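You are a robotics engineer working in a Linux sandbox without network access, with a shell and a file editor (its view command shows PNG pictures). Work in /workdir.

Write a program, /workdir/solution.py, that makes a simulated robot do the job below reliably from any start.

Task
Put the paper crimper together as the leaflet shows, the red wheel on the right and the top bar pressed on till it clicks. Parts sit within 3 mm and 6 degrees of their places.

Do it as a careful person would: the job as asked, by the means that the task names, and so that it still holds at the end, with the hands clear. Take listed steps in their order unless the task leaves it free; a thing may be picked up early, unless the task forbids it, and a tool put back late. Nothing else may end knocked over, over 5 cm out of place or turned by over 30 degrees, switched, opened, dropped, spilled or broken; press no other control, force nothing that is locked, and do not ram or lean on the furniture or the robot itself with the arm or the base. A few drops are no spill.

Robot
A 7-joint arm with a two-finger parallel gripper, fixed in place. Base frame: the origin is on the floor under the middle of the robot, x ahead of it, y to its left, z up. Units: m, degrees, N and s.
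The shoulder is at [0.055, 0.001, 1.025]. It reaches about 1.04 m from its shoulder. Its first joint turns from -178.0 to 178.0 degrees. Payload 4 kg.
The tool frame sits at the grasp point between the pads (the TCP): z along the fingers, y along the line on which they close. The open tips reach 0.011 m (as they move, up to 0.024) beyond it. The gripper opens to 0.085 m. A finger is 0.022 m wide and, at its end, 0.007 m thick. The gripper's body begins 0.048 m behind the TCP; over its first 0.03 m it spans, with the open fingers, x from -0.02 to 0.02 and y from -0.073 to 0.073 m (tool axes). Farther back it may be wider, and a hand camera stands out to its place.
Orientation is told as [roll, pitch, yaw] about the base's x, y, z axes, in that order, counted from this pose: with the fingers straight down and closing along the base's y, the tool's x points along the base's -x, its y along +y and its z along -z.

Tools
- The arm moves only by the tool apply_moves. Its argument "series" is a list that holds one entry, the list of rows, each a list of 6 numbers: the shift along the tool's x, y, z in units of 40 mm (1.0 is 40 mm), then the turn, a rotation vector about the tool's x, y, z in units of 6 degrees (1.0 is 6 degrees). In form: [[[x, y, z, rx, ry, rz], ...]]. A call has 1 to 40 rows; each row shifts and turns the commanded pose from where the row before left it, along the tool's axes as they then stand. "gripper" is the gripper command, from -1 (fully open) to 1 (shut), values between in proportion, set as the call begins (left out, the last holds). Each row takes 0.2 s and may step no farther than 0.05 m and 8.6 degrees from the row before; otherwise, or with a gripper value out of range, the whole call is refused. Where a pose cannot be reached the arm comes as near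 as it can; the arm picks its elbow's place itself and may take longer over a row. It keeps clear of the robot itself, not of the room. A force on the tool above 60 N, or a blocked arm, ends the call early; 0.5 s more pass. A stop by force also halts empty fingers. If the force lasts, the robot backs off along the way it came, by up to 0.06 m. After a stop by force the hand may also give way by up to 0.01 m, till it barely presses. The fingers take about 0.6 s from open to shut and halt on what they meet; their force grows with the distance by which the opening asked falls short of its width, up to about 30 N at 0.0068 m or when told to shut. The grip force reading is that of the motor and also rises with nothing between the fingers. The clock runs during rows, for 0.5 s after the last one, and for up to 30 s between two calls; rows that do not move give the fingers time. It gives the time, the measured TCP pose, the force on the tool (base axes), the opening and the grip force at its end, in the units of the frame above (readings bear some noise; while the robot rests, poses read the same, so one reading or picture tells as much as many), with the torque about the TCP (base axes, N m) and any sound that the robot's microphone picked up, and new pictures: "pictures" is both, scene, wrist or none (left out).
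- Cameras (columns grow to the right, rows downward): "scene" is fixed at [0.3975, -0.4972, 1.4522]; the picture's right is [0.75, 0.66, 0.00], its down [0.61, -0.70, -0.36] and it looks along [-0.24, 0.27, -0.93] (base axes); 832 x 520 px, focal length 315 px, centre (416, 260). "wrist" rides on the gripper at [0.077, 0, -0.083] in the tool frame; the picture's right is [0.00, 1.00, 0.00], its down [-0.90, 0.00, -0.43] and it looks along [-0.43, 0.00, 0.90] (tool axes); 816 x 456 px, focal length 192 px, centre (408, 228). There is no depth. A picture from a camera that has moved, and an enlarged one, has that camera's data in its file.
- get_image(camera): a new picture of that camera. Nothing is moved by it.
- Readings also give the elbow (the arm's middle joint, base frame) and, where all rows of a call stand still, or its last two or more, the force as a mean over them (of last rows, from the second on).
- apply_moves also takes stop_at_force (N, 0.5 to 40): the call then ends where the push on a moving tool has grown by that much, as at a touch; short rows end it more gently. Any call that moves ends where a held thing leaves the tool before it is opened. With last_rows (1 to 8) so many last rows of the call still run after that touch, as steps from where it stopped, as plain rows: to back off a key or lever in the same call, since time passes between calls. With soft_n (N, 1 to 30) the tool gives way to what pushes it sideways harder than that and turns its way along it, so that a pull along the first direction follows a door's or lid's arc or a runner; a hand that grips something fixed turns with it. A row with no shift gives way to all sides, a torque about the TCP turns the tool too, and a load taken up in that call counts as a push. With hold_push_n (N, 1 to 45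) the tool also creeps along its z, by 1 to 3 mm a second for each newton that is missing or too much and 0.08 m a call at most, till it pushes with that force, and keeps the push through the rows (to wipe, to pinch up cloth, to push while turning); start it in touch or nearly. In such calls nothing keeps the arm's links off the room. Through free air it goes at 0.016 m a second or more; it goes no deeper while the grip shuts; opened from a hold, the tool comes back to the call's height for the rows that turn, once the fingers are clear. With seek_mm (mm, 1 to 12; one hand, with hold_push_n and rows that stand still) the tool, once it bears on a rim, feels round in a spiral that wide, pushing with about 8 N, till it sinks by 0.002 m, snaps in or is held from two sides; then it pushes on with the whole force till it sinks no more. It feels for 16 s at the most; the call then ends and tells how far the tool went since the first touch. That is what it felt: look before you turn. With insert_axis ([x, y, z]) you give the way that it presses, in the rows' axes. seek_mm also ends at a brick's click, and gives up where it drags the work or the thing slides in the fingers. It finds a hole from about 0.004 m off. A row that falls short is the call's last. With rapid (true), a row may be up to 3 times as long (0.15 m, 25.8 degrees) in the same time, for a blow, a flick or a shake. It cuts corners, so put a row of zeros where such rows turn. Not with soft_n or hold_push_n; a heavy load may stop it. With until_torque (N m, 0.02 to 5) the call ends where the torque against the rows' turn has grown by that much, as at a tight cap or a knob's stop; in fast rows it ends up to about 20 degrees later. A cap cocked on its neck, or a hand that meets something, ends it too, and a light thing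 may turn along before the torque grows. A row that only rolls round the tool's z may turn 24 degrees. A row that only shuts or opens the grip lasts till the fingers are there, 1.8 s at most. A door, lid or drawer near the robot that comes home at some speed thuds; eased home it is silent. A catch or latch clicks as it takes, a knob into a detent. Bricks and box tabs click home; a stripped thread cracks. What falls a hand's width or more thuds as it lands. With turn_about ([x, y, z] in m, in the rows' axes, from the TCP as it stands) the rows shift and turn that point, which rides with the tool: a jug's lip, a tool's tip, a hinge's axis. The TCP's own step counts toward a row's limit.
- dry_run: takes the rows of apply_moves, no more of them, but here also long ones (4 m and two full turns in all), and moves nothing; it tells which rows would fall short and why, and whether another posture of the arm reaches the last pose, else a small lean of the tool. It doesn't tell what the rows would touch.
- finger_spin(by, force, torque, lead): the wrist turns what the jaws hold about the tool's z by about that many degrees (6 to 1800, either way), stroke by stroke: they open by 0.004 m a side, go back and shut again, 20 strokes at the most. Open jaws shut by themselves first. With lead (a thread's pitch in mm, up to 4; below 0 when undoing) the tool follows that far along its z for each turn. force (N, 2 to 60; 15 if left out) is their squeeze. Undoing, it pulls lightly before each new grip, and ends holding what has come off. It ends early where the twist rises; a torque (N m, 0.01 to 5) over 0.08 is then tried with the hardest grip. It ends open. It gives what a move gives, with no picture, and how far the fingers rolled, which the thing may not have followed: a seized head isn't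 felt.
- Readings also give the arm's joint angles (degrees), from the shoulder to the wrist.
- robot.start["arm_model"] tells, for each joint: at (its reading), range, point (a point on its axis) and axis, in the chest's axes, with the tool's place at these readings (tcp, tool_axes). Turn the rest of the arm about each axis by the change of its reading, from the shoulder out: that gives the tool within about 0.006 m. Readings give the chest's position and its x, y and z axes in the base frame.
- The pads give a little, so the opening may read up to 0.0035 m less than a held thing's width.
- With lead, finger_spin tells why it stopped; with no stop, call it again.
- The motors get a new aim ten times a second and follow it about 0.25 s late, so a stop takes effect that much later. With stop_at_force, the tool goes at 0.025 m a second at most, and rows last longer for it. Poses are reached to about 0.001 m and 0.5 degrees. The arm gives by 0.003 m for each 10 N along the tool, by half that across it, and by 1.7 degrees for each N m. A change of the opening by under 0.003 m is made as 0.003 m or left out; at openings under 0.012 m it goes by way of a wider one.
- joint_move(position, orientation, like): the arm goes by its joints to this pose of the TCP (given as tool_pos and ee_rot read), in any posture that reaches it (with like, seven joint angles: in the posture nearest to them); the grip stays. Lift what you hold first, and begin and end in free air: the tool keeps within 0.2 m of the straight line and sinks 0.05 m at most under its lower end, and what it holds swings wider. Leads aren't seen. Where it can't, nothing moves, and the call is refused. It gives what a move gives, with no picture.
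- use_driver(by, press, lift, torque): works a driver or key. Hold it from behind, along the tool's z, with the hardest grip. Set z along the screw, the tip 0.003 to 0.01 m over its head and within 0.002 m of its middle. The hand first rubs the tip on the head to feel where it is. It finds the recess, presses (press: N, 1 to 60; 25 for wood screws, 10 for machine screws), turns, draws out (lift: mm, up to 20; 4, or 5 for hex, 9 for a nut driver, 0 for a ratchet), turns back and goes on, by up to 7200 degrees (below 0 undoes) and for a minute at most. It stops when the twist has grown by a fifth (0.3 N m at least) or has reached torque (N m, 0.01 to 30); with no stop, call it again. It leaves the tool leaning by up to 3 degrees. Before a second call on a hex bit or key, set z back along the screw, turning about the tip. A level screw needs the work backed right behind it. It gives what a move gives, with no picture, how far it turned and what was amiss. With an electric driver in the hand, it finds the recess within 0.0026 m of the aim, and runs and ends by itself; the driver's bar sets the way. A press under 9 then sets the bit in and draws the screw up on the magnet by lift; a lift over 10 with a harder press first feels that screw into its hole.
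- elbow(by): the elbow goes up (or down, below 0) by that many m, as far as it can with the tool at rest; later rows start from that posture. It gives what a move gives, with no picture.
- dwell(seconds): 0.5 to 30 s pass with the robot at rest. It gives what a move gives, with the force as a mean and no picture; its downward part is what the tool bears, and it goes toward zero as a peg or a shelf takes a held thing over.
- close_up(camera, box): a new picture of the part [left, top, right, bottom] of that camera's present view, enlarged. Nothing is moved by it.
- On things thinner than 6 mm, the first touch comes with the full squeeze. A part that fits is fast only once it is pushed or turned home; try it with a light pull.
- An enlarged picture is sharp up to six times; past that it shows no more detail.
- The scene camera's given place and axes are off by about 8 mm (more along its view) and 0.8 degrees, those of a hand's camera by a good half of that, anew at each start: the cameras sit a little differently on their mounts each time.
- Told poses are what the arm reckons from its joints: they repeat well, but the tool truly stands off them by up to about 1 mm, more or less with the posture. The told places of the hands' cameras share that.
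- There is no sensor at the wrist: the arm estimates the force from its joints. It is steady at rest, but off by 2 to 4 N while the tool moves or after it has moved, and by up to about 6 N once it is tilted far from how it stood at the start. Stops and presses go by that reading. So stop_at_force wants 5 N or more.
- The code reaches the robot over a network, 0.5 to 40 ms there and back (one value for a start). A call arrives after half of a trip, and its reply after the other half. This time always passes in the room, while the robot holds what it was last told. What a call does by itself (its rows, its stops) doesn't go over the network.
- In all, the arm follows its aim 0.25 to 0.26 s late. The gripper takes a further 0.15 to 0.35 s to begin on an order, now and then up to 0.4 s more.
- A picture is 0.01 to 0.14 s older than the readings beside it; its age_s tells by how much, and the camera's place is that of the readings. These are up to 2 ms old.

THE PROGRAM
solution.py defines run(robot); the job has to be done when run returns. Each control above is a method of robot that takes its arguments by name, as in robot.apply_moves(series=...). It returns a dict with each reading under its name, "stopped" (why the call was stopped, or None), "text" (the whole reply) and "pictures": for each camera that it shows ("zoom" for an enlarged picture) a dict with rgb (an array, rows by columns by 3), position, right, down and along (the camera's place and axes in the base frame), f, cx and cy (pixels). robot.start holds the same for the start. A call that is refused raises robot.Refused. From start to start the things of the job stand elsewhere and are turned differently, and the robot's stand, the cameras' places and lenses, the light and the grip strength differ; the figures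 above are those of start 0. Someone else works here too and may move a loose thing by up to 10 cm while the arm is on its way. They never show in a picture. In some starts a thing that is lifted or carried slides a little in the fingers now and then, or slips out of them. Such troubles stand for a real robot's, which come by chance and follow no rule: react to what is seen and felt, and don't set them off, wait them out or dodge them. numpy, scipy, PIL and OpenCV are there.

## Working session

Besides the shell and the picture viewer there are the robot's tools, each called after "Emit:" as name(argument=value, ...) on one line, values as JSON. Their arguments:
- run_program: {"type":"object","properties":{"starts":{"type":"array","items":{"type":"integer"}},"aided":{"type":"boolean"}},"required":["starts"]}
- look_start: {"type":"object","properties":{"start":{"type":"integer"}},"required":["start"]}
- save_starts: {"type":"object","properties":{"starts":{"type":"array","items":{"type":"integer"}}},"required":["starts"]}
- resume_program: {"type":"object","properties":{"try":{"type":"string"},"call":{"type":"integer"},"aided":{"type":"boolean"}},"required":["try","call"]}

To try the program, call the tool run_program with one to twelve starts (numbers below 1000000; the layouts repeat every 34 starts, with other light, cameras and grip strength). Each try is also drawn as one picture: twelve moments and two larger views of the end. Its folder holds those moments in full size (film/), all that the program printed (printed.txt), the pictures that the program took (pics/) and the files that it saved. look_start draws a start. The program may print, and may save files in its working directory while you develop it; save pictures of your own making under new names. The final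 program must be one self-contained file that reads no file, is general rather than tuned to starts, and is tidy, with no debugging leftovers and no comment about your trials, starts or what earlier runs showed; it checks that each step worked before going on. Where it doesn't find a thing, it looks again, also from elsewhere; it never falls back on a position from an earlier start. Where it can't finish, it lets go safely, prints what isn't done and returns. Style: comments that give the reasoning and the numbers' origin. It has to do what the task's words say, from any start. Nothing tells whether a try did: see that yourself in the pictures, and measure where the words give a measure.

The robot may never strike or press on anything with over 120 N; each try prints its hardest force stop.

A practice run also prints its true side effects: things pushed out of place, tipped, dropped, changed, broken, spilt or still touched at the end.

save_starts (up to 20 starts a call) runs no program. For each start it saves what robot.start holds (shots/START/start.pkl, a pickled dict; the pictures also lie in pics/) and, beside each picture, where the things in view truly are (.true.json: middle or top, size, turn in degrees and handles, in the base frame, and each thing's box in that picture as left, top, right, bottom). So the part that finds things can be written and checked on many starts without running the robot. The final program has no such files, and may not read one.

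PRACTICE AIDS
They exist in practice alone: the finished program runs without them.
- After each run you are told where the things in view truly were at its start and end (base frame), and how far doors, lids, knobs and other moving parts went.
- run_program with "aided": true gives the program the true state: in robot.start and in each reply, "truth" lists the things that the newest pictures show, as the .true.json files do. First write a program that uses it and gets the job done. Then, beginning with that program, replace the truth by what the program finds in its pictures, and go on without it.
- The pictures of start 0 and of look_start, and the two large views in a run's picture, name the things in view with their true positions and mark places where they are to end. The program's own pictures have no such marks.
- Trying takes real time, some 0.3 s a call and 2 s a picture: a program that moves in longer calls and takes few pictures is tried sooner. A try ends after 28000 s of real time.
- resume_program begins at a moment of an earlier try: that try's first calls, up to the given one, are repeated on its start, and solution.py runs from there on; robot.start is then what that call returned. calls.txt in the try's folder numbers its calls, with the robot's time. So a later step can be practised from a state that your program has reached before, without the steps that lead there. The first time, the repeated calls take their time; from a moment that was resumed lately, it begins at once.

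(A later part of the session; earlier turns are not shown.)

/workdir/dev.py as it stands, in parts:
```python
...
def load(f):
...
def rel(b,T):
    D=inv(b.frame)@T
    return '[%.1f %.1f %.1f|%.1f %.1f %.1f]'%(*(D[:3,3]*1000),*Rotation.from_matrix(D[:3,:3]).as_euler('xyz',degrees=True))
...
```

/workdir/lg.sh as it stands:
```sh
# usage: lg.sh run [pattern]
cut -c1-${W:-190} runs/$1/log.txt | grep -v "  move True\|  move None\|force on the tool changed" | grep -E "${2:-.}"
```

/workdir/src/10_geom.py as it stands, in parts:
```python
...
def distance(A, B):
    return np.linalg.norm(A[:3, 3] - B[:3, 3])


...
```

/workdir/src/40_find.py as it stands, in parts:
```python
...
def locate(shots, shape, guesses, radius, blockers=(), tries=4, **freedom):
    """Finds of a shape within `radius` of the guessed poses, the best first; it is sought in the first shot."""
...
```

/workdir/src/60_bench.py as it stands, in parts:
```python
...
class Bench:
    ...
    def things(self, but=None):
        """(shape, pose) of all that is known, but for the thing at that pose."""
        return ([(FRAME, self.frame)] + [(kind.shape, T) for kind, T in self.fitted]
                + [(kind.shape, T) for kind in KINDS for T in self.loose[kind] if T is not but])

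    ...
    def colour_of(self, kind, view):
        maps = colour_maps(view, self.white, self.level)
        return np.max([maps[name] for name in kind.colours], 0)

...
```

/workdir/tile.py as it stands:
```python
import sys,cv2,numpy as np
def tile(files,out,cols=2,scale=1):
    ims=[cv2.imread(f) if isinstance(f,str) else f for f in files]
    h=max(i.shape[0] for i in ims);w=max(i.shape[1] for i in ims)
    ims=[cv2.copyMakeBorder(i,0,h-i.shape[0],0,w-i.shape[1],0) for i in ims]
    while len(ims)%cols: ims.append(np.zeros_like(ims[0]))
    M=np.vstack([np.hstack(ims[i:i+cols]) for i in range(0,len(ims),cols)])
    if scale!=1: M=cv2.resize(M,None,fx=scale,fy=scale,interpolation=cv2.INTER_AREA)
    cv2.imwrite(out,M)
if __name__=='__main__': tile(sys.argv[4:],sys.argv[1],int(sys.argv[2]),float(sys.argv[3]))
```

```bash
cd /workdir; W=330 sh lg.sh 015_start1 | sed -n 1,5p; for s in 3 5 6; do echo; W=330 sh lg.sh 015_start$s stock | head -1; cut -c1-200 runs/015_start$s/log.txt | grep -A9 "ASIDE bear" | head -10; done; python tile.py v/a.jpg 2 1 runs/015_start1/d02*.jpg runs/015_start3/d01*.jpg runs/015_start5/d01*.jpg runs/015_start6/d01*.jpg
```

```text
[22s c4] frame [595.1 326.1 739.3] -45.07 mount [2.6 3.7 1.4] [ 0.2 -0.1  0. ]
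[29s c12] stock red-w[-255.7 -66.2 27.0|0.0 0.0 -27.4] plain[-221.3 -7.6 26.8|-0.0 -0.0 149.6] rolle[-238.6 -36.8 -0.0|-0.0 -0.0 147.5] feed [25.7 -122.5 -0.5|0.0 0.0 15.0] beari[-59.0 -91.7 0.2|0.0 -0.0 76.1] beari[232.8 -33.6 0.1|0.0 -0.0 79.4] top b[155.3 24.2 -0.2|-0.0 -0.0 -176.8] ['d01', 'd02'] {90: 47, -90: 199, 0: 447}
[29s c12] ASIDE top bar [155.3 24.2 -0.2|-0.0 -0.0 -176.8]
[29s c12] SETBACK there is no way to take the top bar
[45s c20] stock red-w[-255.9 -66.0 27.0|0.0 0.0 -27.4] plain[-221.5 -7.5 26.8|-0.0 -0.0 149.6] rolle[-238.4 -36.2 0.0|-0.0 -0.0 148.2] feed [25.6 -122.4 -0.6|0.0 0.0 15.0] beari[-59.1 -91.5 0.1|0.0 -0.0 76.0] beari[232.9 -33.4 0.0|0.0 -0.0 80.2] top b[155.3 24.4 -0.1|-0.0 -0.0 -176.8] ['d03', 'd04'] {90: 46, -90: 199, 0: 447}

[30s c12] stock red-w[-234.1 -116.0 27.1|-0.0 0.0 -13.1] plain[-218.5 -52.7 26.6|0.0 -0.0 165.9] rolle[-226.2 -83.5 -0.0|-0.0 -0.0 165.9] feed [90.7 -144.6 -0.5|-0.0 0.0 -25.6] beari[-86.7 22.2 0.3|0.0 -0.0 149.7] beari[105.9 -56.5 0.1|0.0 0.0 77.4] top b[275.7 -54.6 0.0|0.0 0.0 17.4] ['d01', 'd02'] {90: 69, -90: 199, 0: 447}
[131s c39] ASIDE bearing block [-86.7 22.2 0.3|0.0 -0.0 149.7]
[131s c39] TAKE bearing block [-86.7 22.2 0.3|0.0 -0.0 149.7] cost 23 pitch 10 w 0.02 gap 0.036
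[137s c39]   move True [-90.1 24.3 96.4|-0.3 9.8 149.7] gap 37.0 F [-0.6, -1.2, -0.5] j [ 69  53  29  67 -15  62 -75]   
[137s c39] refind bearing block e1.00 c0.90 s0.52 [-86.5 21.9 0.3|0.0 -0.0 149.5] d18
[139s c39]   move True [-89.4 23.7 66.4|-0.3 9.8 149.7] gap 36.3 F [0.4, -1.2, -1.5] j [ 69  56  28  68 -15  59 -75]   
[141s c39]   move True [-90.1 23.7 36.6|-0.3 9.8 149.7] gap 36.3 F [-0.4, 0.4, -0.5] j [ 69  58  27  69 -16  56 -75]   
[141s c40] refind bearing block None d19
[143s c40]   move True [-89.1 23.9 97.0|-0.2 10.2 149.8] gap 37.0 F [-0.9, -0.1, -0.3] j [ 69  54  29  67 -14  62 -75]   
[143s c40] SETBACK the fingers did not come down round the part
[144s c40]   move True [-89.4 24.1 139.7|-0.2 10.2 149.8] gap 36.3 F [0.5, -0.2, -0.4] j [ 69  51  29  64 -13  68 -76]   

[35s c13] stock red-w[-216.6 -111.0 27.0|0.0 0.0 -8.0] plain[-209.0 -48.7 26.9|-0.0 -0.0 169.7] rolle[-213.2 -82.3 -0.2|-0.0 -0.0 170.5] feed [70.1 -121.7 -0.6|0.0 0.0 2.2] beari[-102.6 -17.0 0.2|-0.0 -0.0 -145.6] beari[145.4 -90.4 0.1|0.0 -0.0 146.8] top b[244.8 -99.9 0.1|-0.0 -0.0 170.4] ['d01', 'd02'] {90: 57, -90: 200, 0: 44
[137s c38] ASIDE bearing block [-102.6 -17.0 0.2|-0.0 -0.0 -145.6]
[137s c39] TAKE bearing block [-102.6 -17.0 0.2|-0.0 -0.0 -145.6] cost 10 pitch 0 w 0.02 gap 0.036
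[141s c39]   move True [-103.6 -16.5 96.8|-0.1 0.1 -145.6] gap 35.6 F [-1.0, 0.6, 1.0] j [ 45  66  16  34 -15  81 -47]   
[141s c39] refind bearing block e0.99 c0.97 s0.88 [-102.5 -17.2 0.5|-0.0 -0.0 -145.4] d18
[143s c39]   move True [-102.7 -16.9 66.8|-0.1 0.1 -145.6] gap 35.6 F [-1.5, 1.1, 0.3] j [ 46  67  16  37 -15  77 -46]   
[145s c39]   move True [-102.5 -17.0 36.8|-0.1 0.1 -145.6] gap 35.6 F [0.1, -0.3, 0.1] j [ 46  69  16  38 -15  74 -46]   
[145s c39] refind bearing block None d19
[146s c39]   move True [-102.8 -16.6 97.8|-0.1 0.2 -145.6] gap 35.6 F [0.1, 1.2, 0.4] j [ 45  66  16  34 -14  81 -47]   
[146s c39] SETBACK the fingers did not come down round the part
[148s c39]   move True [-102.4 -17.0 139.6|-0.1 0.2 -145.6] gap 35.6 F [-1.0, 0.2, 0.1] j [ 45  64  16  29 -14  87 -47]   

[31s c12] stock red-w[-131.9 -126.9 27.2|0.0 0.0 -1.3] plain[-128.7 -61.3 27.2|-0.0 -0.0 177.1] rolle[-130.3 -93.5 -0.1|-0.0 -0.0 177.2] feed [198.3 -115.0 -0.2|-0.0 0.0 -126.2] beari[81.7 -108.3 0.1|-0.0 -0.0 123.7] beari[-81.0 25.2 0.1|-0.0 -0.0 114.4] top b[145.2 12.3 -0.2|-0.0 0.0 -169.8] ['d01', 'd02'] {90: 78, -90: 197, 0:
[169s c53] ASIDE bearing block [-81.0 25.2 0.1|-0.0 -0.0 114.4]
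[169s c53] SETBACK there is no way to take the bearing block
[170s c53]   move True [-56.2 0.1 139.3|-0.0 -0.3 -90.3] gap 26.3 F [-0.8, 0.4, 0.4] j [55 50 10 61 -9 70  0]   
[173s c53]   move True [-129.7 -110.2 259.7|-0.1 10.2 -90.3] gap 85.1 F [2.0, 1.7, 0.4] j [ 69  24  12  87  -3  60 -13]   
[176s c53]   move True [130.5 -110.2 259.8|-0.0 10.1 -90.0] gap 85.1 F [-0.5, 0.2, 0.2] j [37 24 12 87 -9 61 23]   
[176s c60] stock rolle[-130.4 -94.3 -0.2|-0.0 -0.0 177.5] feed [198.1 -115.1 -0.2|-0.0 0.0 -126.2] beari[-81.1 25.0 0.2|-0.0 -0.0 114.1] top b[251.4 0.9 -0.3|-0.0 -0.0 149.8] ['d22', 'd23'] {90: 78, -
[176s c60] ASIDE bearing block [-81.1 25.0 0.2|-0.0 -0.0 114.1]
[176s c60] SETBACK there is no way to take the bearing block
[184s c60]   move True [130.3 -110.2 259.8|-0.0 10.1 -90.0] gap 85.1 F [-0.6, 0.1, 0.2] j [37 24 12 87 -9 61 23]   
[187s c60]   move True [-130.4 -109.5 259.9|-0.0 10.1 -90.0] gap 85.1 F [0.2, 0.5, 1.1] j [ 68  24  10  86  -2  61 -14]   
```

View /workdir/v/a.jpg

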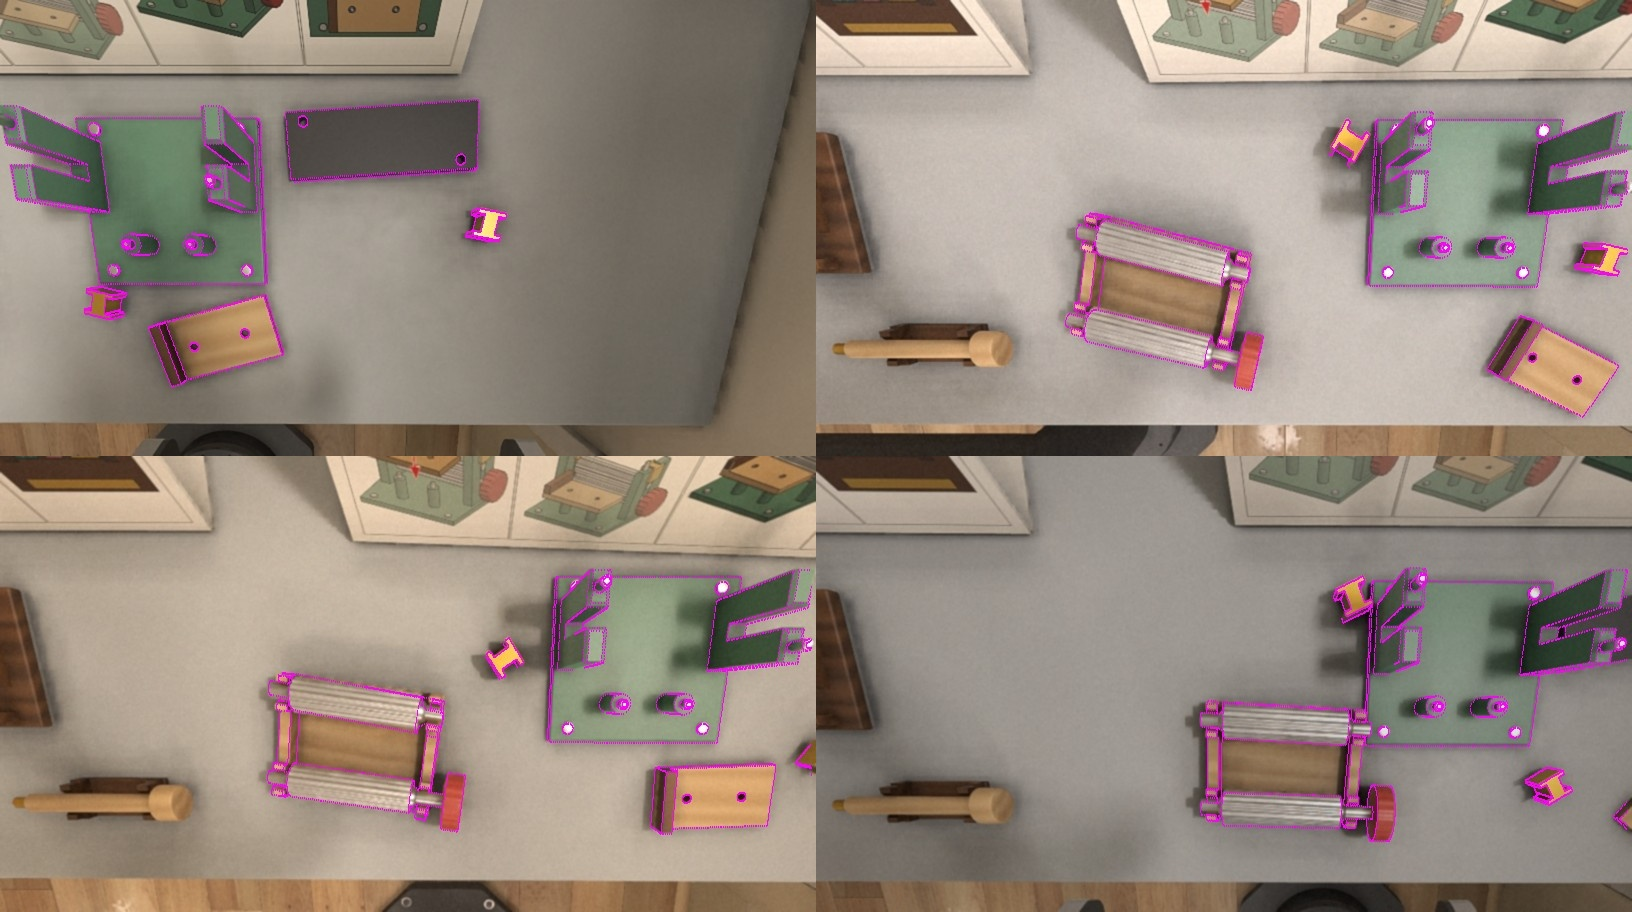

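```bash
cd /workdir; python tile.py v/a.jpg 2 1 runs/015_start3/d1[89]*.jpg runs/015_start5/d1[89]*.jpg; cat > t11.py <<'E'
from dev import *
for f in sys.argv[1:]:
    d=load(f);k=d['kind'];v=d['v'][0];b=d['bench'];T=min(b.loose[k],key=lambda U:distance(U,d['T']))
    for x in locate([(v,b.colour_of(k,v))],k.shape,[T],0.012,b.things(but=T)): print(f,np.round(x[:4],2),rel(b,x.pose))
E
python t11.py runs/015_start[35]/k19_refind.pkl; W=200 sh lg.sh 015_start0 "slid|SETB|ASIDE|TAKE|PUT" | tail -22; grep -h "heard\|snap" runs/015_start[04]/log.txt | cut -c1-200
```

```text
runs/015_start3/k19_refind.pkl [0.67 0.67 0.   0.01] [-101.4 18.0 0.3|0.0 -0.0 142.2]
runs/015_start5/k19_refind.pkl [0. 0. 0. 0.] [-101.6 -14.0 0.5|-0.0 -0.0 -145.4]
[127s c37] hold e0.88 c0.94 s0.97 [-56.2 0.3 109.1|-0.1 -0.1 -179.4] nom e0.88 max e0.88 slid [-0.1 -0.4 -0.1] [-0.2 -0.   0.3] d15
[128s c37] hold e0.82 c0.94 s1.00 [-55.7 0.5 96.7|-0.2 -0.1 -179.9] nom e0.82 max e0.82 slid [ 0.1 -0.2  0.1] [-0.2 -0.  -0. ] d16
[132s c37] PUT [-55.5 0.6 63.2|0.0 -0.0 179.9] short 0.0
[135s c37] ASIDE bearing block [-96.3 15.9 0.2|0.0 -0.0 -145.1]
[135s c38] TAKE bearing block [-96.3 15.9 0.2|0.0 -0.0 -145.1] cost 40 pitch 20 w 0.02 gap 0.036
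[153s c38] hold e0.89 c0.75 s0.86 [-75.4 -139.4 32.1|0.8 0.1 0.1] nom e0.89 max e0.89 slid [-0.2  0.6  0.4] [ 0.9 -0.1  0.2] d20
[154s c39] hold e0.91 c0.76 s0.85 [-74.8 -139.9 20.2|0.3 0.2 0.2] nom e0.91 max e0.91 slid [-0.3  0.5 -0. ] [0.4 0.1 0.1] d21
[158s c39] PUT [-75.0 -140.0 0.0|0.0 0.0 0.0] short 0.5
[160s c39] TAKE bearing block [-75.0 -140.0 0.0|0.0 0.0 0.0] cost 15 pitch 0 w 0.0187 gap 0.035
[174s c39] hold e0.82 c0.94 s1.00 [56.4 -1.1 108.6|0.1 -0.1 -0.2] nom e0.82 max e0.82 slid [-0.  -0.8  0.2] [ 0.1  0.3 -0. ] d24
[175s c40] hold e0.83 c0.96 s1.00 [56.3 0.0 96.9|0.2 0.2 -0.2] nom e0.83 max e0.83 slid [-0.1  0.5 -0. ] [ 0.1  0.3 -0. ] d25
[179s c40] PUT [56.2 -0.1 63.2|-0.0 -0.0 -0.1] short 0.3
[182s c40] TAKE feed plate [87.1 -115.7 -0.6|0.0 -0.0 -148.3] cost 29 pitch 0 w 0.0085 gap 0.025
[190s c40] SETBACK the part is gone
[202s c46] TAKE feed plate [32.7 -148.0 -0.5|0.0 0.0 -147.7] cost 30 pitch 0 w 0.0085 gap 0.025
[227s c46] hold e0.89 c0.97 s0.87 [1.0 -48.6 65.7|-0.2 -0.2 -0.0] nom e0.89 max e0.89 slid [ 0.4 -0.2 -0. ] [-0.2  0.   0.1] d32
[228s c47] hold e0.84 c0.97 s0.91 [0.6 -47.4 53.3|-0.2 -0.2 -0.0] nom e0.84 max e0.84 slid [-0.3  0.3 -0.2] [-0. -0.  0.] d33
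[232s c47] PUT [-0.2 -47.5 37.9|0.0 0.0 -0.1] short -1.0
[235s c47] TAKE top bar [272.7 -76.6 0.1|-0.0 -0.0 -92.2] cost 3 pitch 0 w 0.044 gap 0.06
[250s c54] hold e0.83 c0.96 s0.95 [-0.4 0.0 117.2|-0.2 -0.2 -179.7] nom e0.49 max e0.83 slid [ 0.3  0.4 -4.6] [-0.1 -0.2  0.2] d37
[257s c54] hold e0.88 c0.96 s0.95 [-0.4 0.3 110.4|-0.2 -0.2 179.8] nom e0.88 max e0.88 slid [ 0.2  0.1 -0.2] [-0. -0.  0.] d38
[260s c54] PUT [-0.2 -0.2 88.6|0.0 0.0 180.0] short 0.9
[272s c55]   move False [-0.4 -0.6 125.0|-0.1 0.1 179.7] gap 0.0 F [-0.1, 1.2, 3.9] j [-51  58   4  45  -4  76 -81] stopped in row 27: the force on the tool changed by as much  snap 
[274s c55] END ['snap']
[208s c47]   move False [-0.4 -1.2 124.7|-0.3 0.1 179.9] gap 0.0 F [-0.8, -1.7, 3.1] j [ 52  51  26  65 -22  69 -72] stopped in row 25: the force on the tool changed by as much  snap 
[210s c47] END ['snap']
```

View /workdir/v/a.jpg

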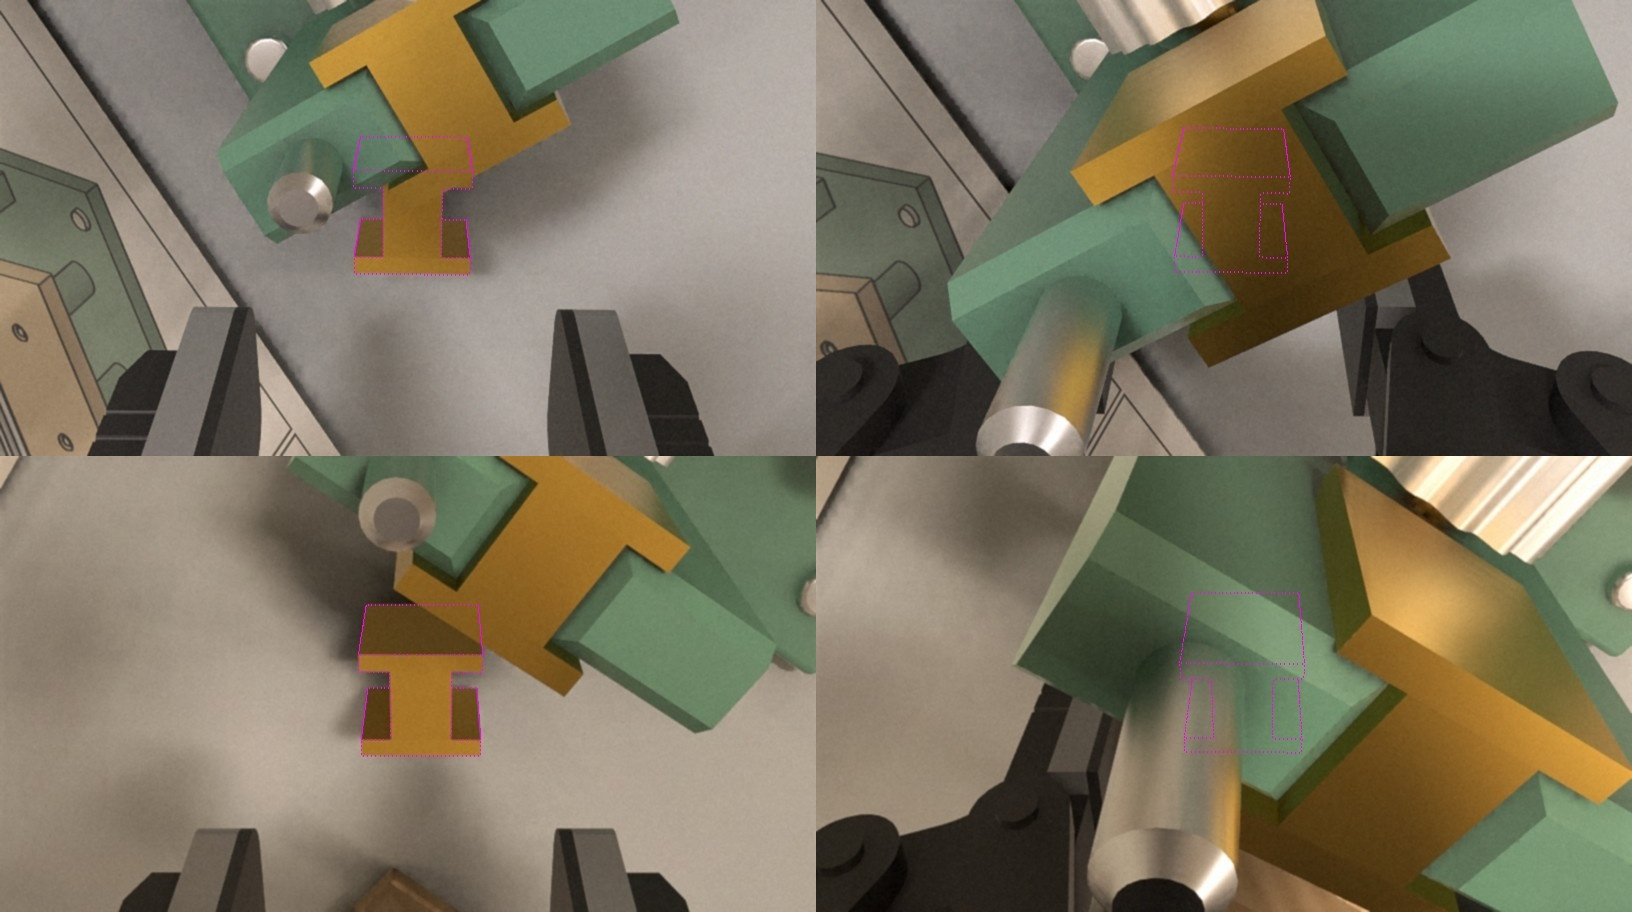

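```bash
cd /workdir; ls; wc -l src/*; cat src/10_geom.py src/20_models.py
```

```text
__pycache__
ba0.py
body.py
cal.pkl
dev.py
dimfit.py
lg.sh
lib0.py
meas0.py
meas1.py
meas2.py
meas3.py
meas4.py
mk.sh
mont.py
ov.py
pics
runs
shots
solution.py
src
start0
t1.py
t10.py
t11.py
t2.py
t3.py
t4.py
t5.py
t6.py
t7.py
t8.py
t9.py
tile.py
v
x0.pkl
x1.pkl
x2.pkl
  203 src/10_geom.py
  194 src/20_models.py
  152 src/30_fit.py
  228 src/40_find.py
  174 src/50_arm.py
  191 src/60_bench.py
  197 src/70_plan.py
  403 src/80_job.py
   44 src/x_collect.py
   88 src/x_debug.py
 1874 total
import collections
import functools
import itertools
import re

import cv2
import numpy as np
from scipy import ndimage
from scipy.optimize import least_squares
from scipy.spatial import ConvexHull, cKDTree
from scipy.spatial.transform import Rotation

MM = 0.001
UP = np.array([0.0, 0.0, 1.0])


# ---------------------------------------------------------------------------
# Poses are 4 x 4 matrices, in metres; angles are degrees unless they are fitted.
# ---------------------------------------------------------------------------

def rot(axis, degrees):
    return Rotation.from_euler(axis, degrees, degrees=True).as_matrix()


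def pose(p=(0, 0, 0), R=None):
    T = np.eye(4)
    T[:3, 3] = p
    if R is not None:
        T[:3, :3] = R
    return T


def inv(T):
    return pose(-T[:3, :3].T @ T[:3, 3], T[:3, :3].T)


def apply(T, points):
    return np.asarray(points, float) @ T[:3, :3].T + T[:3, 3]


def shifted(T, by):
    return pose(by) @ T


def raised(T, by):
    return shifted(T, by * UP)


def nudged(T, step):
    """T shifted by step[:3] and turned by the rotation vector step[3:], both in its own axes."""
    return T @ pose(step[:3], Rotation.from_rotvec(step[3:]).as_matrix())


def difference(A, B):
    """The step that nudges A to B."""
    D = inv(A) @ B
    return np.r_[D[:3, 3], Rotation.from_matrix(D[:3, :3]).as_rotvec()]


def angle_between(A, B):
    return np.degrees(np.linalg.norm(difference(A, B)[3:]))


def distance(A, B):
    return np.linalg.norm(A[:3, 3] - B[:3, 3])


def unit(v):
    return v / np.maximum(np.linalg.norm(v, axis=-1, keepdims=True), 1e-12)


def heading(v):
    return np.degrees(np.arctan2(v[1], v[0]))


def wrap(degrees):
    return (degrees + 180.0) % 360.0 - 180.0


# ---------------------------------------------------------------------------
# Shapes: unions of convex pieces, given in millimetres.
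# ---------------------------------------------------------------------------

def box(x, y, z):
    return np.array(list(itertools.product(x, y, z)), float)


def stack(*levels):
    """A convex piece through level rectangles (x range, y range, z)."""
    return np.vstack([box(x, y, [z]) for x, y, z in levels])


def round_piece(axis, at, *profile, sides=24):
    """A convex piece turned about an axis (0, 1 or 2) through `at`; profile: (place along it, radius)."""
    a = np.arange(sides) * 2 * np.pi / sides
    rings = [np.c_[np.full(sides, s), r * np.cos(a), r * np.sin(a)] for s, r in profile]
    return np.roll(np.vstack(rings), axis, axis=1) + at


class Shape:
    """Holds the faces of the pieces (for hiding and clearance) and points on their edges (for fitting)."""

    def __init__(self, pieces, holes=(), lines=(), spacing=1.5):
        self.pieces = [np.asarray(p, float) * MM for p in pieces]
        self.corners = np.vstack(self.pieces)
        self.planes, edges = [], []
        for piece in self.pieces:
            hull = ConvexHull(piece)
            self.planes.append(np.unique(hull.equations.round(7), axis=0))
            for i, k in itertools.product(range(len(hull.simplices)), range(3)):
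                j = hull.neighbors[i, k]
                n1, n2 = hull.equations[i, :3], hull.equations[j, :3]
                if j > i and n1 @ n2 < 0.9999:
                    edges.append((*piece[np.delete(hull.simplices[i], k)], n1, n2))
        self.spheres = [(p.mean(0), np.linalg.norm(p - p.mean(0), axis=1).max()) for p in self.pieces]
        P, T, N1, N2 = self._sample(edges, spacing * MM)
        # Where another piece carries a face on, or covers the edge, nothing shows.
        e = 0.15 * MM
        out = unit(N1 + N2)
        over1 = unit(N2 - N1 * np.sum(N1 * N2, 1, keepdims=True))
        over2 = unit(N1 - N2 * np.sum(N1 * N2, 1, keepdims=True))
        seam = ((self.depth(P + 2 * e * over1 - e * N1) < 0) & (self.depth(P + 2 * e * over1 + e * N1) > 0)
                | (self.depth(P + 2 * e * over2 - e * N2) < 0) & (self.depth(P + 2 * e * over2 + e * N2) > 0))
        buried = ((self.depth(P + e * out) < 0) & (self.depth(P + e * (N1 - 0.3 * N2)) < 0)
                  & (self.depth(P + e * (N2 - 0.3 * N1)) < 0))
        # A bend of under 20 degrees is a facet of something round: it shows only as an outline.
        sharp = np.sum(N1 * N2, 1) < np.cos(np.radians(20))
        keep = ~(seam & sharp) & ~buried
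        P, T, N1, N2, self.sharp = P[keep], T[keep], N1[keep], N2[keep], sharp[keep]
        # Rims of holes and printed lines lie in a face.
        drawn = [(np.array(a) * MM, np.array(b) * MM, np.array(n, float), np.array(n, float)) for a, b, n in lines]
        for centre, radius, side in holes:
            ring = round_piece(2, centre, (0, radius), sides=32) * MM
            drawn += [(a, b, side * UP, side * UP) for a, b in zip(ring, np.roll(ring, 1, axis=0))]
        if drawn:
            more = self._sample(drawn, spacing * MM)
            P, T, N1, N2 = (np.vstack(pair) for pair in zip((P, T, N1, N2), more))
            self.sharp = np.r_[self.sharp, np.ones(len(more[0]), bool)]
        self.P, self.T, self.N1, self.N2 = P, T, N1, N2

    @staticmethod
    def _sample(edges, spacing):
        out = []
        for a, b, n1, n2 in edges:
            count = max(1, int(round(np.linalg.norm(b - a) / spacing)))
            s = (np.arange(count)[:, None] + 0.5) / count
            out.append(np.c_[a + s * (b - a), np.tile(np.r_[unit(b - a), n1, n2], (count, 1))])
        return np.split(np.vstack(out), 4, axis=1)

    def depth(self, points):
        """About how far the points lie outside the shape (below 0: inside)."""
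        return np.min([(points @ pl[:, :3].T + pl[:, 3]).max(1) for pl in self.planes], axis=0)

    def skin(self):
        """Points all over the faces, 4 mm apart at most: closer than the pins are thick."""
        points = []
        for piece in self.pieces:
            for a, b, c in piece[ConvexHull(piece).simplices]:
                n = int(np.ceil(max(np.linalg.norm(e) for e in (a - b, b - c, c - a)) / (2 * MM)))
                i, j = np.triu_indices(n + 1)
                points.append(a + np.outer(i, b - a) / n + np.outer(j - i, c - a) / n)
        points = np.vstack(points)
        _, first = np.unique(np.floor(points / (3.5 * MM)), axis=0, return_index=True)
        return np.vstack([self.corners, points[first]])

    def clearance(self, points, enough):
        """The least distance of the points from the shape, or `enough` if none is nearer."""
        least = enough
        points = points[np.all((points > self.corners.min(0) - enough) & (points < self.corners.max(0) + enough), 1)]
        for piece, planes in zip(self.pieces, self.planes):
            near = points[np.all((points > piece.min(0) - enough) & (points < piece.max(0) + enough), 1)]
            if len(near):
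                least = min(least, (near @ planes[:, :3].T + planes[:, 3]).max(1).min())
        return least

    def hides(self, points, eye):
        """Which of the lines from the points to the eye pass through the shape."""
        hidden = np.zeros(len(points), bool)
        rays = unit(points - eye)
        for planes, (centre, radius) in zip(self.planes, self.spheres):
            near = np.flatnonzero(~hidden & (np.linalg.norm(np.cross(rays, centre - eye), axis=1) < radius))
            start = points[near] @ planes[:, :3].T + planes[:, 3] + 0.03 * MM
            rate = planes[:, :3] @ eye + planes[:, 3] + 0.03 * MM - start
            t = -start / np.where(np.abs(rate) < 1e-12, 1e-12, rate)
            enter = np.where(rate < 0, t, 0).max(1)
            leave = np.where(rate >= 0, t, 1).min(1)
            hidden[near] = np.maximum(enter, 0) < np.minimum(leave, 1)
        return hidden

    def facing(self, eye):
        """Indices of the edge points that show from the eye (in the shape's axes)."""
        to_eye = unit(eye - self.P)
        f1, f2 = np.sum(self.N1 * to_eye, 1), np.sum(self.N2 * to_eye, 1)
        shows = np.where(self.sharp, (f1 > 0) | (f2 > 0), f1 * f2 < 0)
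        # An edge seen end on has no direction in the picture.
        index = np.flatnonzero(shows & (np.abs(np.sum(self.T * to_eye, 1)) < 0.97))
        return index[~self.hides(self.P[index] + 0.2 * MM * to_eye[index], eye)]

    def is_crease(self, index, eye):
        """Which of these edge points have both their faces turned to the eye."""
        N1, N2, to_eye = self.N1[index], self.N2[index], eye - self.P[index]
        return (np.sum(N1 * to_eye, 1) > 0) & (np.sum(N2 * to_eye, 1) > 0) & (np.sum(N1 * N2, 1) < 0.99)


# ---------------------------------------------------------------------------
# The kit, measured in enlarged pictures (mm).  The frame's axes: x to the right
# and y to the back as the leaflet draws it, z up from the table, the origin
# midway between the slots.  Every part has the same axes when it is in place.
# ---------------------------------------------------------------------------

SIDES = (-1, 1)
SLOT_X = 56.0           # middle of an upright
SLOT_FLOOR = 29.2
UPRIGHT_TOP = 88.5
PIN_TOP = 101.5         # the two pins for the bar
POST_Y = -48.0          # the two posts for the feed plate
POST_TOP = 38.0
POST_PIN_TOP = 45.6


def frame_shape():
    pieces = [box((-65.6, 65.6), (-77.6, 39.6), (0, 8))]
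    for s in SIDES:
        x = s * np.array([50.0, 62.0])
        pieces.append(box(x, (-5.4, 5.4), (8, SLOT_FLOOR)))
        for t in SIDES:
            # The prongs' 2 mm chamfers lead the axles and the blocks in.
            y = t * np.array([5.4, 24.0])
            pieces.append(stack((x, y, 8), (x, y, UPRIGHT_TOP - 2), (x + (2 * s, -2 * s), y + (2 * t, 0), UPRIGHT_TOP)))
        pieces += [round_piece(2, (s * SLOT_X, -s * 15.5, 0), (UPRIGHT_TOP, 3), (PIN_TOP - 1.2, 3), (PIN_TOP, 1.8)),
                   round_piece(2, (s * 22, POST_Y, 0), (8, 7), (POST_TOP, 7)),
                   round_piece(2, (s * 22, POST_Y, 0), (POST_TOP, 3), (POST_PIN_TOP - 1.2, 3), (POST_PIN_TOP, 1.8))]
        pieces += [round_piece(2, (s * 52, y, 0), (8, 4), (10, 4)) for y in (-67, 32)]
    return Shape(pieces)


def roller_shape(wheel):
    """The origin is the middle of the barrel, whose flutes stand a little proud of the 24 mm that the pads feel."""
    at = np.zeros(3)
    pieces = [round_piece(0, at, (-45, 12.7), (45, 12.7)),
              round_piece(0, at, (-49.2, 5.3), (-47.1, 7.3), (-45, 8.2), (45, 8.2), (47.1, 7.3), (49.2, 5.3)),
              round_piece(0, at, (-62.5, 5), (70.5 if wheel else 62.5, 5))]
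    if wheel:
        pieces.append(round_piece(0, at, (70.5, 21.8), (83.5, 21.8)))
    return Shape(pieces)


def block_shape():
    """A web that runs in the slot and two flanges that straddle the upright; the origin is under the web."""
    x = (-6.3, 6.3)
    pieces = [stack((x, (-3.7, 3.7), 0), (x, (-5, 5), 1.3), (x, (-5, 5), 24.9))]
    for s in SIDES:
        flange = s * np.array([6.3, 9.4])
        pieces.append(stack((flange + (1.5 * s, 0), (-10, 10), 4.1), (flange, (-10, 10), 5.9), (flange, (-10, 10), 24.9)))
    return Shape(pieces, spacing=0.7)


def plate_shape():
    holes = [((s * 22, 0, z), 3.5, side) for s in SIDES for z, side in ((8, 1), (0, -1))]
    return Shape([box((-46, 46), (-25, 25), (0, 8)), box((-46, -37.5), (-24.9, 24.9), (8, 21))], holes)


def bar_shape():
    holes = [((s * SLOT_X, -s * 15.5, z), 3.5, side) for s in SIDES for z, side in ((12, 1), (0, -1))]
    return Shape([box((-68, 68), (-22, 22), (0, 12))], holes)


REST_AXLE_Z = 27.0      # height of a roller's axis in the wooden rest
REST_AXLE_Y = 32.0


def rest_shape():
    pieces = [box((-59, 59), (-46, 46), (0, 4))]
    for s in SIDES:
        x = (s * 51, s * 59)
        pieces.append(box(x, (-46, 46), (4, 21.5)))
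        for t, u in itertools.product(SIDES, SIDES):
            wide, narrow = t * REST_AXLE_Y + u * np.array([[5.5, 12], [8, 12]])
            pieces.append(stack((x, wide, 21.5), (x, wide, 25), (x, narrow, 28)))
    return Shape(pieces)


class Kind:
    """A kind of loose thing.

    colours:  the colour maps that cover it; the first one shows its `mark` (a point, and a width in mm).
    stances:  how it can lie, as poses over the table's top; the usual one first.
    pinches:  (closing axis, middle between the pads, width, how far the tips go past that middle), in mm.
    twofold:  whether half a turn about its z leaves it the same.
    rolls:    whether any turn about its x does.
    """

    def __init__(self, name, shape, colours, mark, stances, pinches=(), twofold=False, rolls=False, count=1):
        self.name, self.shape, self.colours, self.pinches = name, shape, colours, pinches
        self.mark, self.mark_width = np.array(mark[0]) * MM, mark[1] * MM
        self.twofold, self.rolls, self.count = twofold, rolls, count
        self.stances = [T if T.shape == (4, 4) else pose(-UP * (shape.corners @ T[2]).min(), T) for T in stances]

    def tilts(self):
        """Every way that it can lean, about 25 degrees apart; a roller can only raise an end."""
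        if self.rolls:
            return [rot("y", a) for a in range(-60, 61, 10)]
        return [rot("x", tilt) @ rot("z", a) for tilt in np.arange(0, 181, 22.5) for a in np.linspace(
            0, 180 if self.twofold else 360, max(1, round((8 if self.twofold else 16) * np.sin(np.radians(tilt)))), endpoint=False)]


LEVEL, IN_REST = np.eye(3), pose((0, 0, REST_AXLE_Z * MM))
ACROSS_BARREL = [(1, (x, 0, 0), 24, 10) for x in (0, -15, 15)]

# On the table the wheel, 10 mm higher than the barrel and 120 mm from its far end, tilts its roller by 4.7 degrees.
RED_ROLLER = Kind("red-wheeled roller", roller_shape(True), ("red", "steel"), ((77, 0, 0), 12),
                  [IN_REST, rot("y", -4.7)], ACROSS_BARREL, rolls=True)
PLAIN_ROLLER = Kind("plain roller", roller_shape(False), ("steel",), ((0, 0, 0), 22),
                    [IN_REST, LEVEL], ACROSS_BARREL, twofold=True, rolls=True)
REST = Kind("roller rest", rest_shape(), ("wood",), ((0, 0, 4), 40), [LEVEL], twofold=True)
# Upside down the plate lies on its fence, 13 mm high and 83 mm from the far end: 9 degrees.
PLATE = Kind("feed plate", plate_shape(), ("wood",), ((0, 0, 8), 45),
             [LEVEL, rot("y", 9) @ rot("x", 180), rot("x", 90), rot("x", -90), rot("y", -90)],
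             [(0, (-41.75, 0, 14.5), 8.5, 4.5), (1, (-10, 0, 4), 50, 2), (1, (20, 0, 4), 50, 2), (2, (0, 0, 4), 8, 0)])
BLOCK = Kind("bearing block", block_shape(), ("brass",), ((0, 0, 12), 16),
             [LEVEL, rot("x", 180), rot("x", 90), rot("y", 90)],
             [(0, (0, 0, 14.4), 18.7, 2), (1, (0, 0, 14.4), 20, 2), (2, (0, 0, 12.4), 24.9, 5)], twofold=True, count=2)
BAR = Kind("top bar", bar_shape(), ("black",), ((0, 0, 12), 40), [LEVEL, rot("x", 180), rot("x", 90), rot("y", 90)],
           [(1, (x, 0, 6), 44, 4) for x in (0, -20, 20, -45, 45)] + [(2, (0, 0, 6), 12, 0)], twofold=True)
# Things are sought in this order, and each is masked out before the next: the later ones look like the earlier.
KINDS = (RED_ROLLER, PLAIN_ROLLER, REST, PLATE, BLOCK, BAR)

Step = collections.namedtuple("Step", "kind seat hover leans")


def step(kind, seat, hover, leans=(0,)):
    """`hover` is the height at which the part clears what it goes onto by 8 mm.

    `leans` are turns about its x that the fit allows: they let the arm reach a far frame.
    """
    return Step(kind, pose(np.array(seat) * MM), (hover - seat[2]) * MM, leans)


# The leaflet's steps. The axles (radius 5) lie on the slots' floors, the upper roller on the lower one,
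# the blocks on the upper axle.
STEPS = (step(RED_ROLLER, (0, 0, SLOT_FLOOR + 5), UPRIGHT_TOP + 13, (0, 6, -6, 12, -12)),
         step(PLAIN_ROLLER, (0, 0, SLOT_FLOOR + 29), UPRIGHT_TOP + 13, (0, 6, -6, 12, -12)),
         step(BLOCK, (-SLOT_X, 0, SLOT_FLOOR + 34), UPRIGHT_TOP + 8),
         step(BLOCK, (SLOT_X, 0, SLOT_FLOOR + 34), UPRIGHT_TOP + 8),
         step(PLATE, (0, POST_Y, POST_TOP), POST_PIN_TOP + 8),
         step(BAR, (0, 0, UPRIGHT_TOP), PIN_TOP + 8, (0, 2.5, -2.5)))

FRAME = frame_shape()
LEAFLET_LEAN = 22.0     # the leaflets stand behind the work and lean back by this much


# ---------------------------------------------------------------------------
# The hand, in tool axes (mm): the task's figures, the rest measured in side views.
# ---------------------------------------------------------------------------

FULL_GAP = 0.085


def tip_reach(gap):
    """How far the tips stand beyond the TCP (m): 11 mm when open, then they swing out on links of 57.5 mm."""
    return 0.011 + np.sqrt(0.0575 ** 2 - (0.037 - (FULL_GAP - gap) / 2) ** 2) - 0.044


def link(half_width, side, radius, *joints):
    a = np.arange(8) * np.pi / 4
    ring = radius * np.c_[np.cos(a), np.sin(a)]
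    return np.array([(x, side * y, z) for x in (-half_width, half_width) for j in joints for y, z in ring + j])


@functools.lru_cache(maxsize=None)
def hand_shape(gap_mm, whole):
    g, tip = gap_mm / 2, tip_reach(gap_mm * MM) / MM
    crank = 0.8 * (1 - gap_mm * MM / FULL_GAP)
    crank_end = (30.6 + 31.5 * np.cos(crank) + 4.1 * np.sin(crank), -83.5 + 31.5 * np.sin(crank) - 4.1 * np.cos(crank))
    knuckle, heel = (g + 7.7, tip - 44.5), (g + 25.7, tip - 51)
    pieces = []
    for s in SIDES:
        pieces += [box((-11, 11), (s * g, s * (g + 7)), (tip - 37.5, tip)),
                   box((-7.5, 7.5), (s * (g + 7), s * (g + 14)), (tip - 37.5, tip - 5))]
    for s in SIDES:
        pieces += [link(19.5, s, 6.5, (13.2, -77.5), knuckle), link(13.5, s, 7.5, knuckle, heel),
                   link(13.5, s, 7.5, heel, crank_end), link(7, s, 7.5, crank_end, (30.6, -83.5))]
    pieces.append(stack(((-15, 15), (-42, 42), -98), ((-15, 15), (-42, 42), -78), ((-15, 15), (-25, 25), -56),
                        ((-8, 8), (-18, 18), -48)))
    if whole:
        pieces += [round_piece(2, (0, 0, 0), (-98, 41), (-140, 42), (-200, 47), (-350, 47), sides=12),
                   box((-58, -35), (-19, 19), (-119, -81)),
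                   stack(((38, 88), (-50, 50), -172), ((38, 88), (-50, 50), -136)),
                   box((38, 80), (-7, 7), (-128, -102)),
                   box((-15, 15), (-15, 15), (-15, 15)) @ rot("y", -25).T + (84, 0, -99)]
    return Shape(pieces, spacing=50)


def hand(gap, whole=True):
    """The whole hand with its wrist and camera, or only what lies before the camera's lens."""
    return hand_shape(int(round(np.clip(gap, 0, FULL_GAP) / MM)), whole)
```

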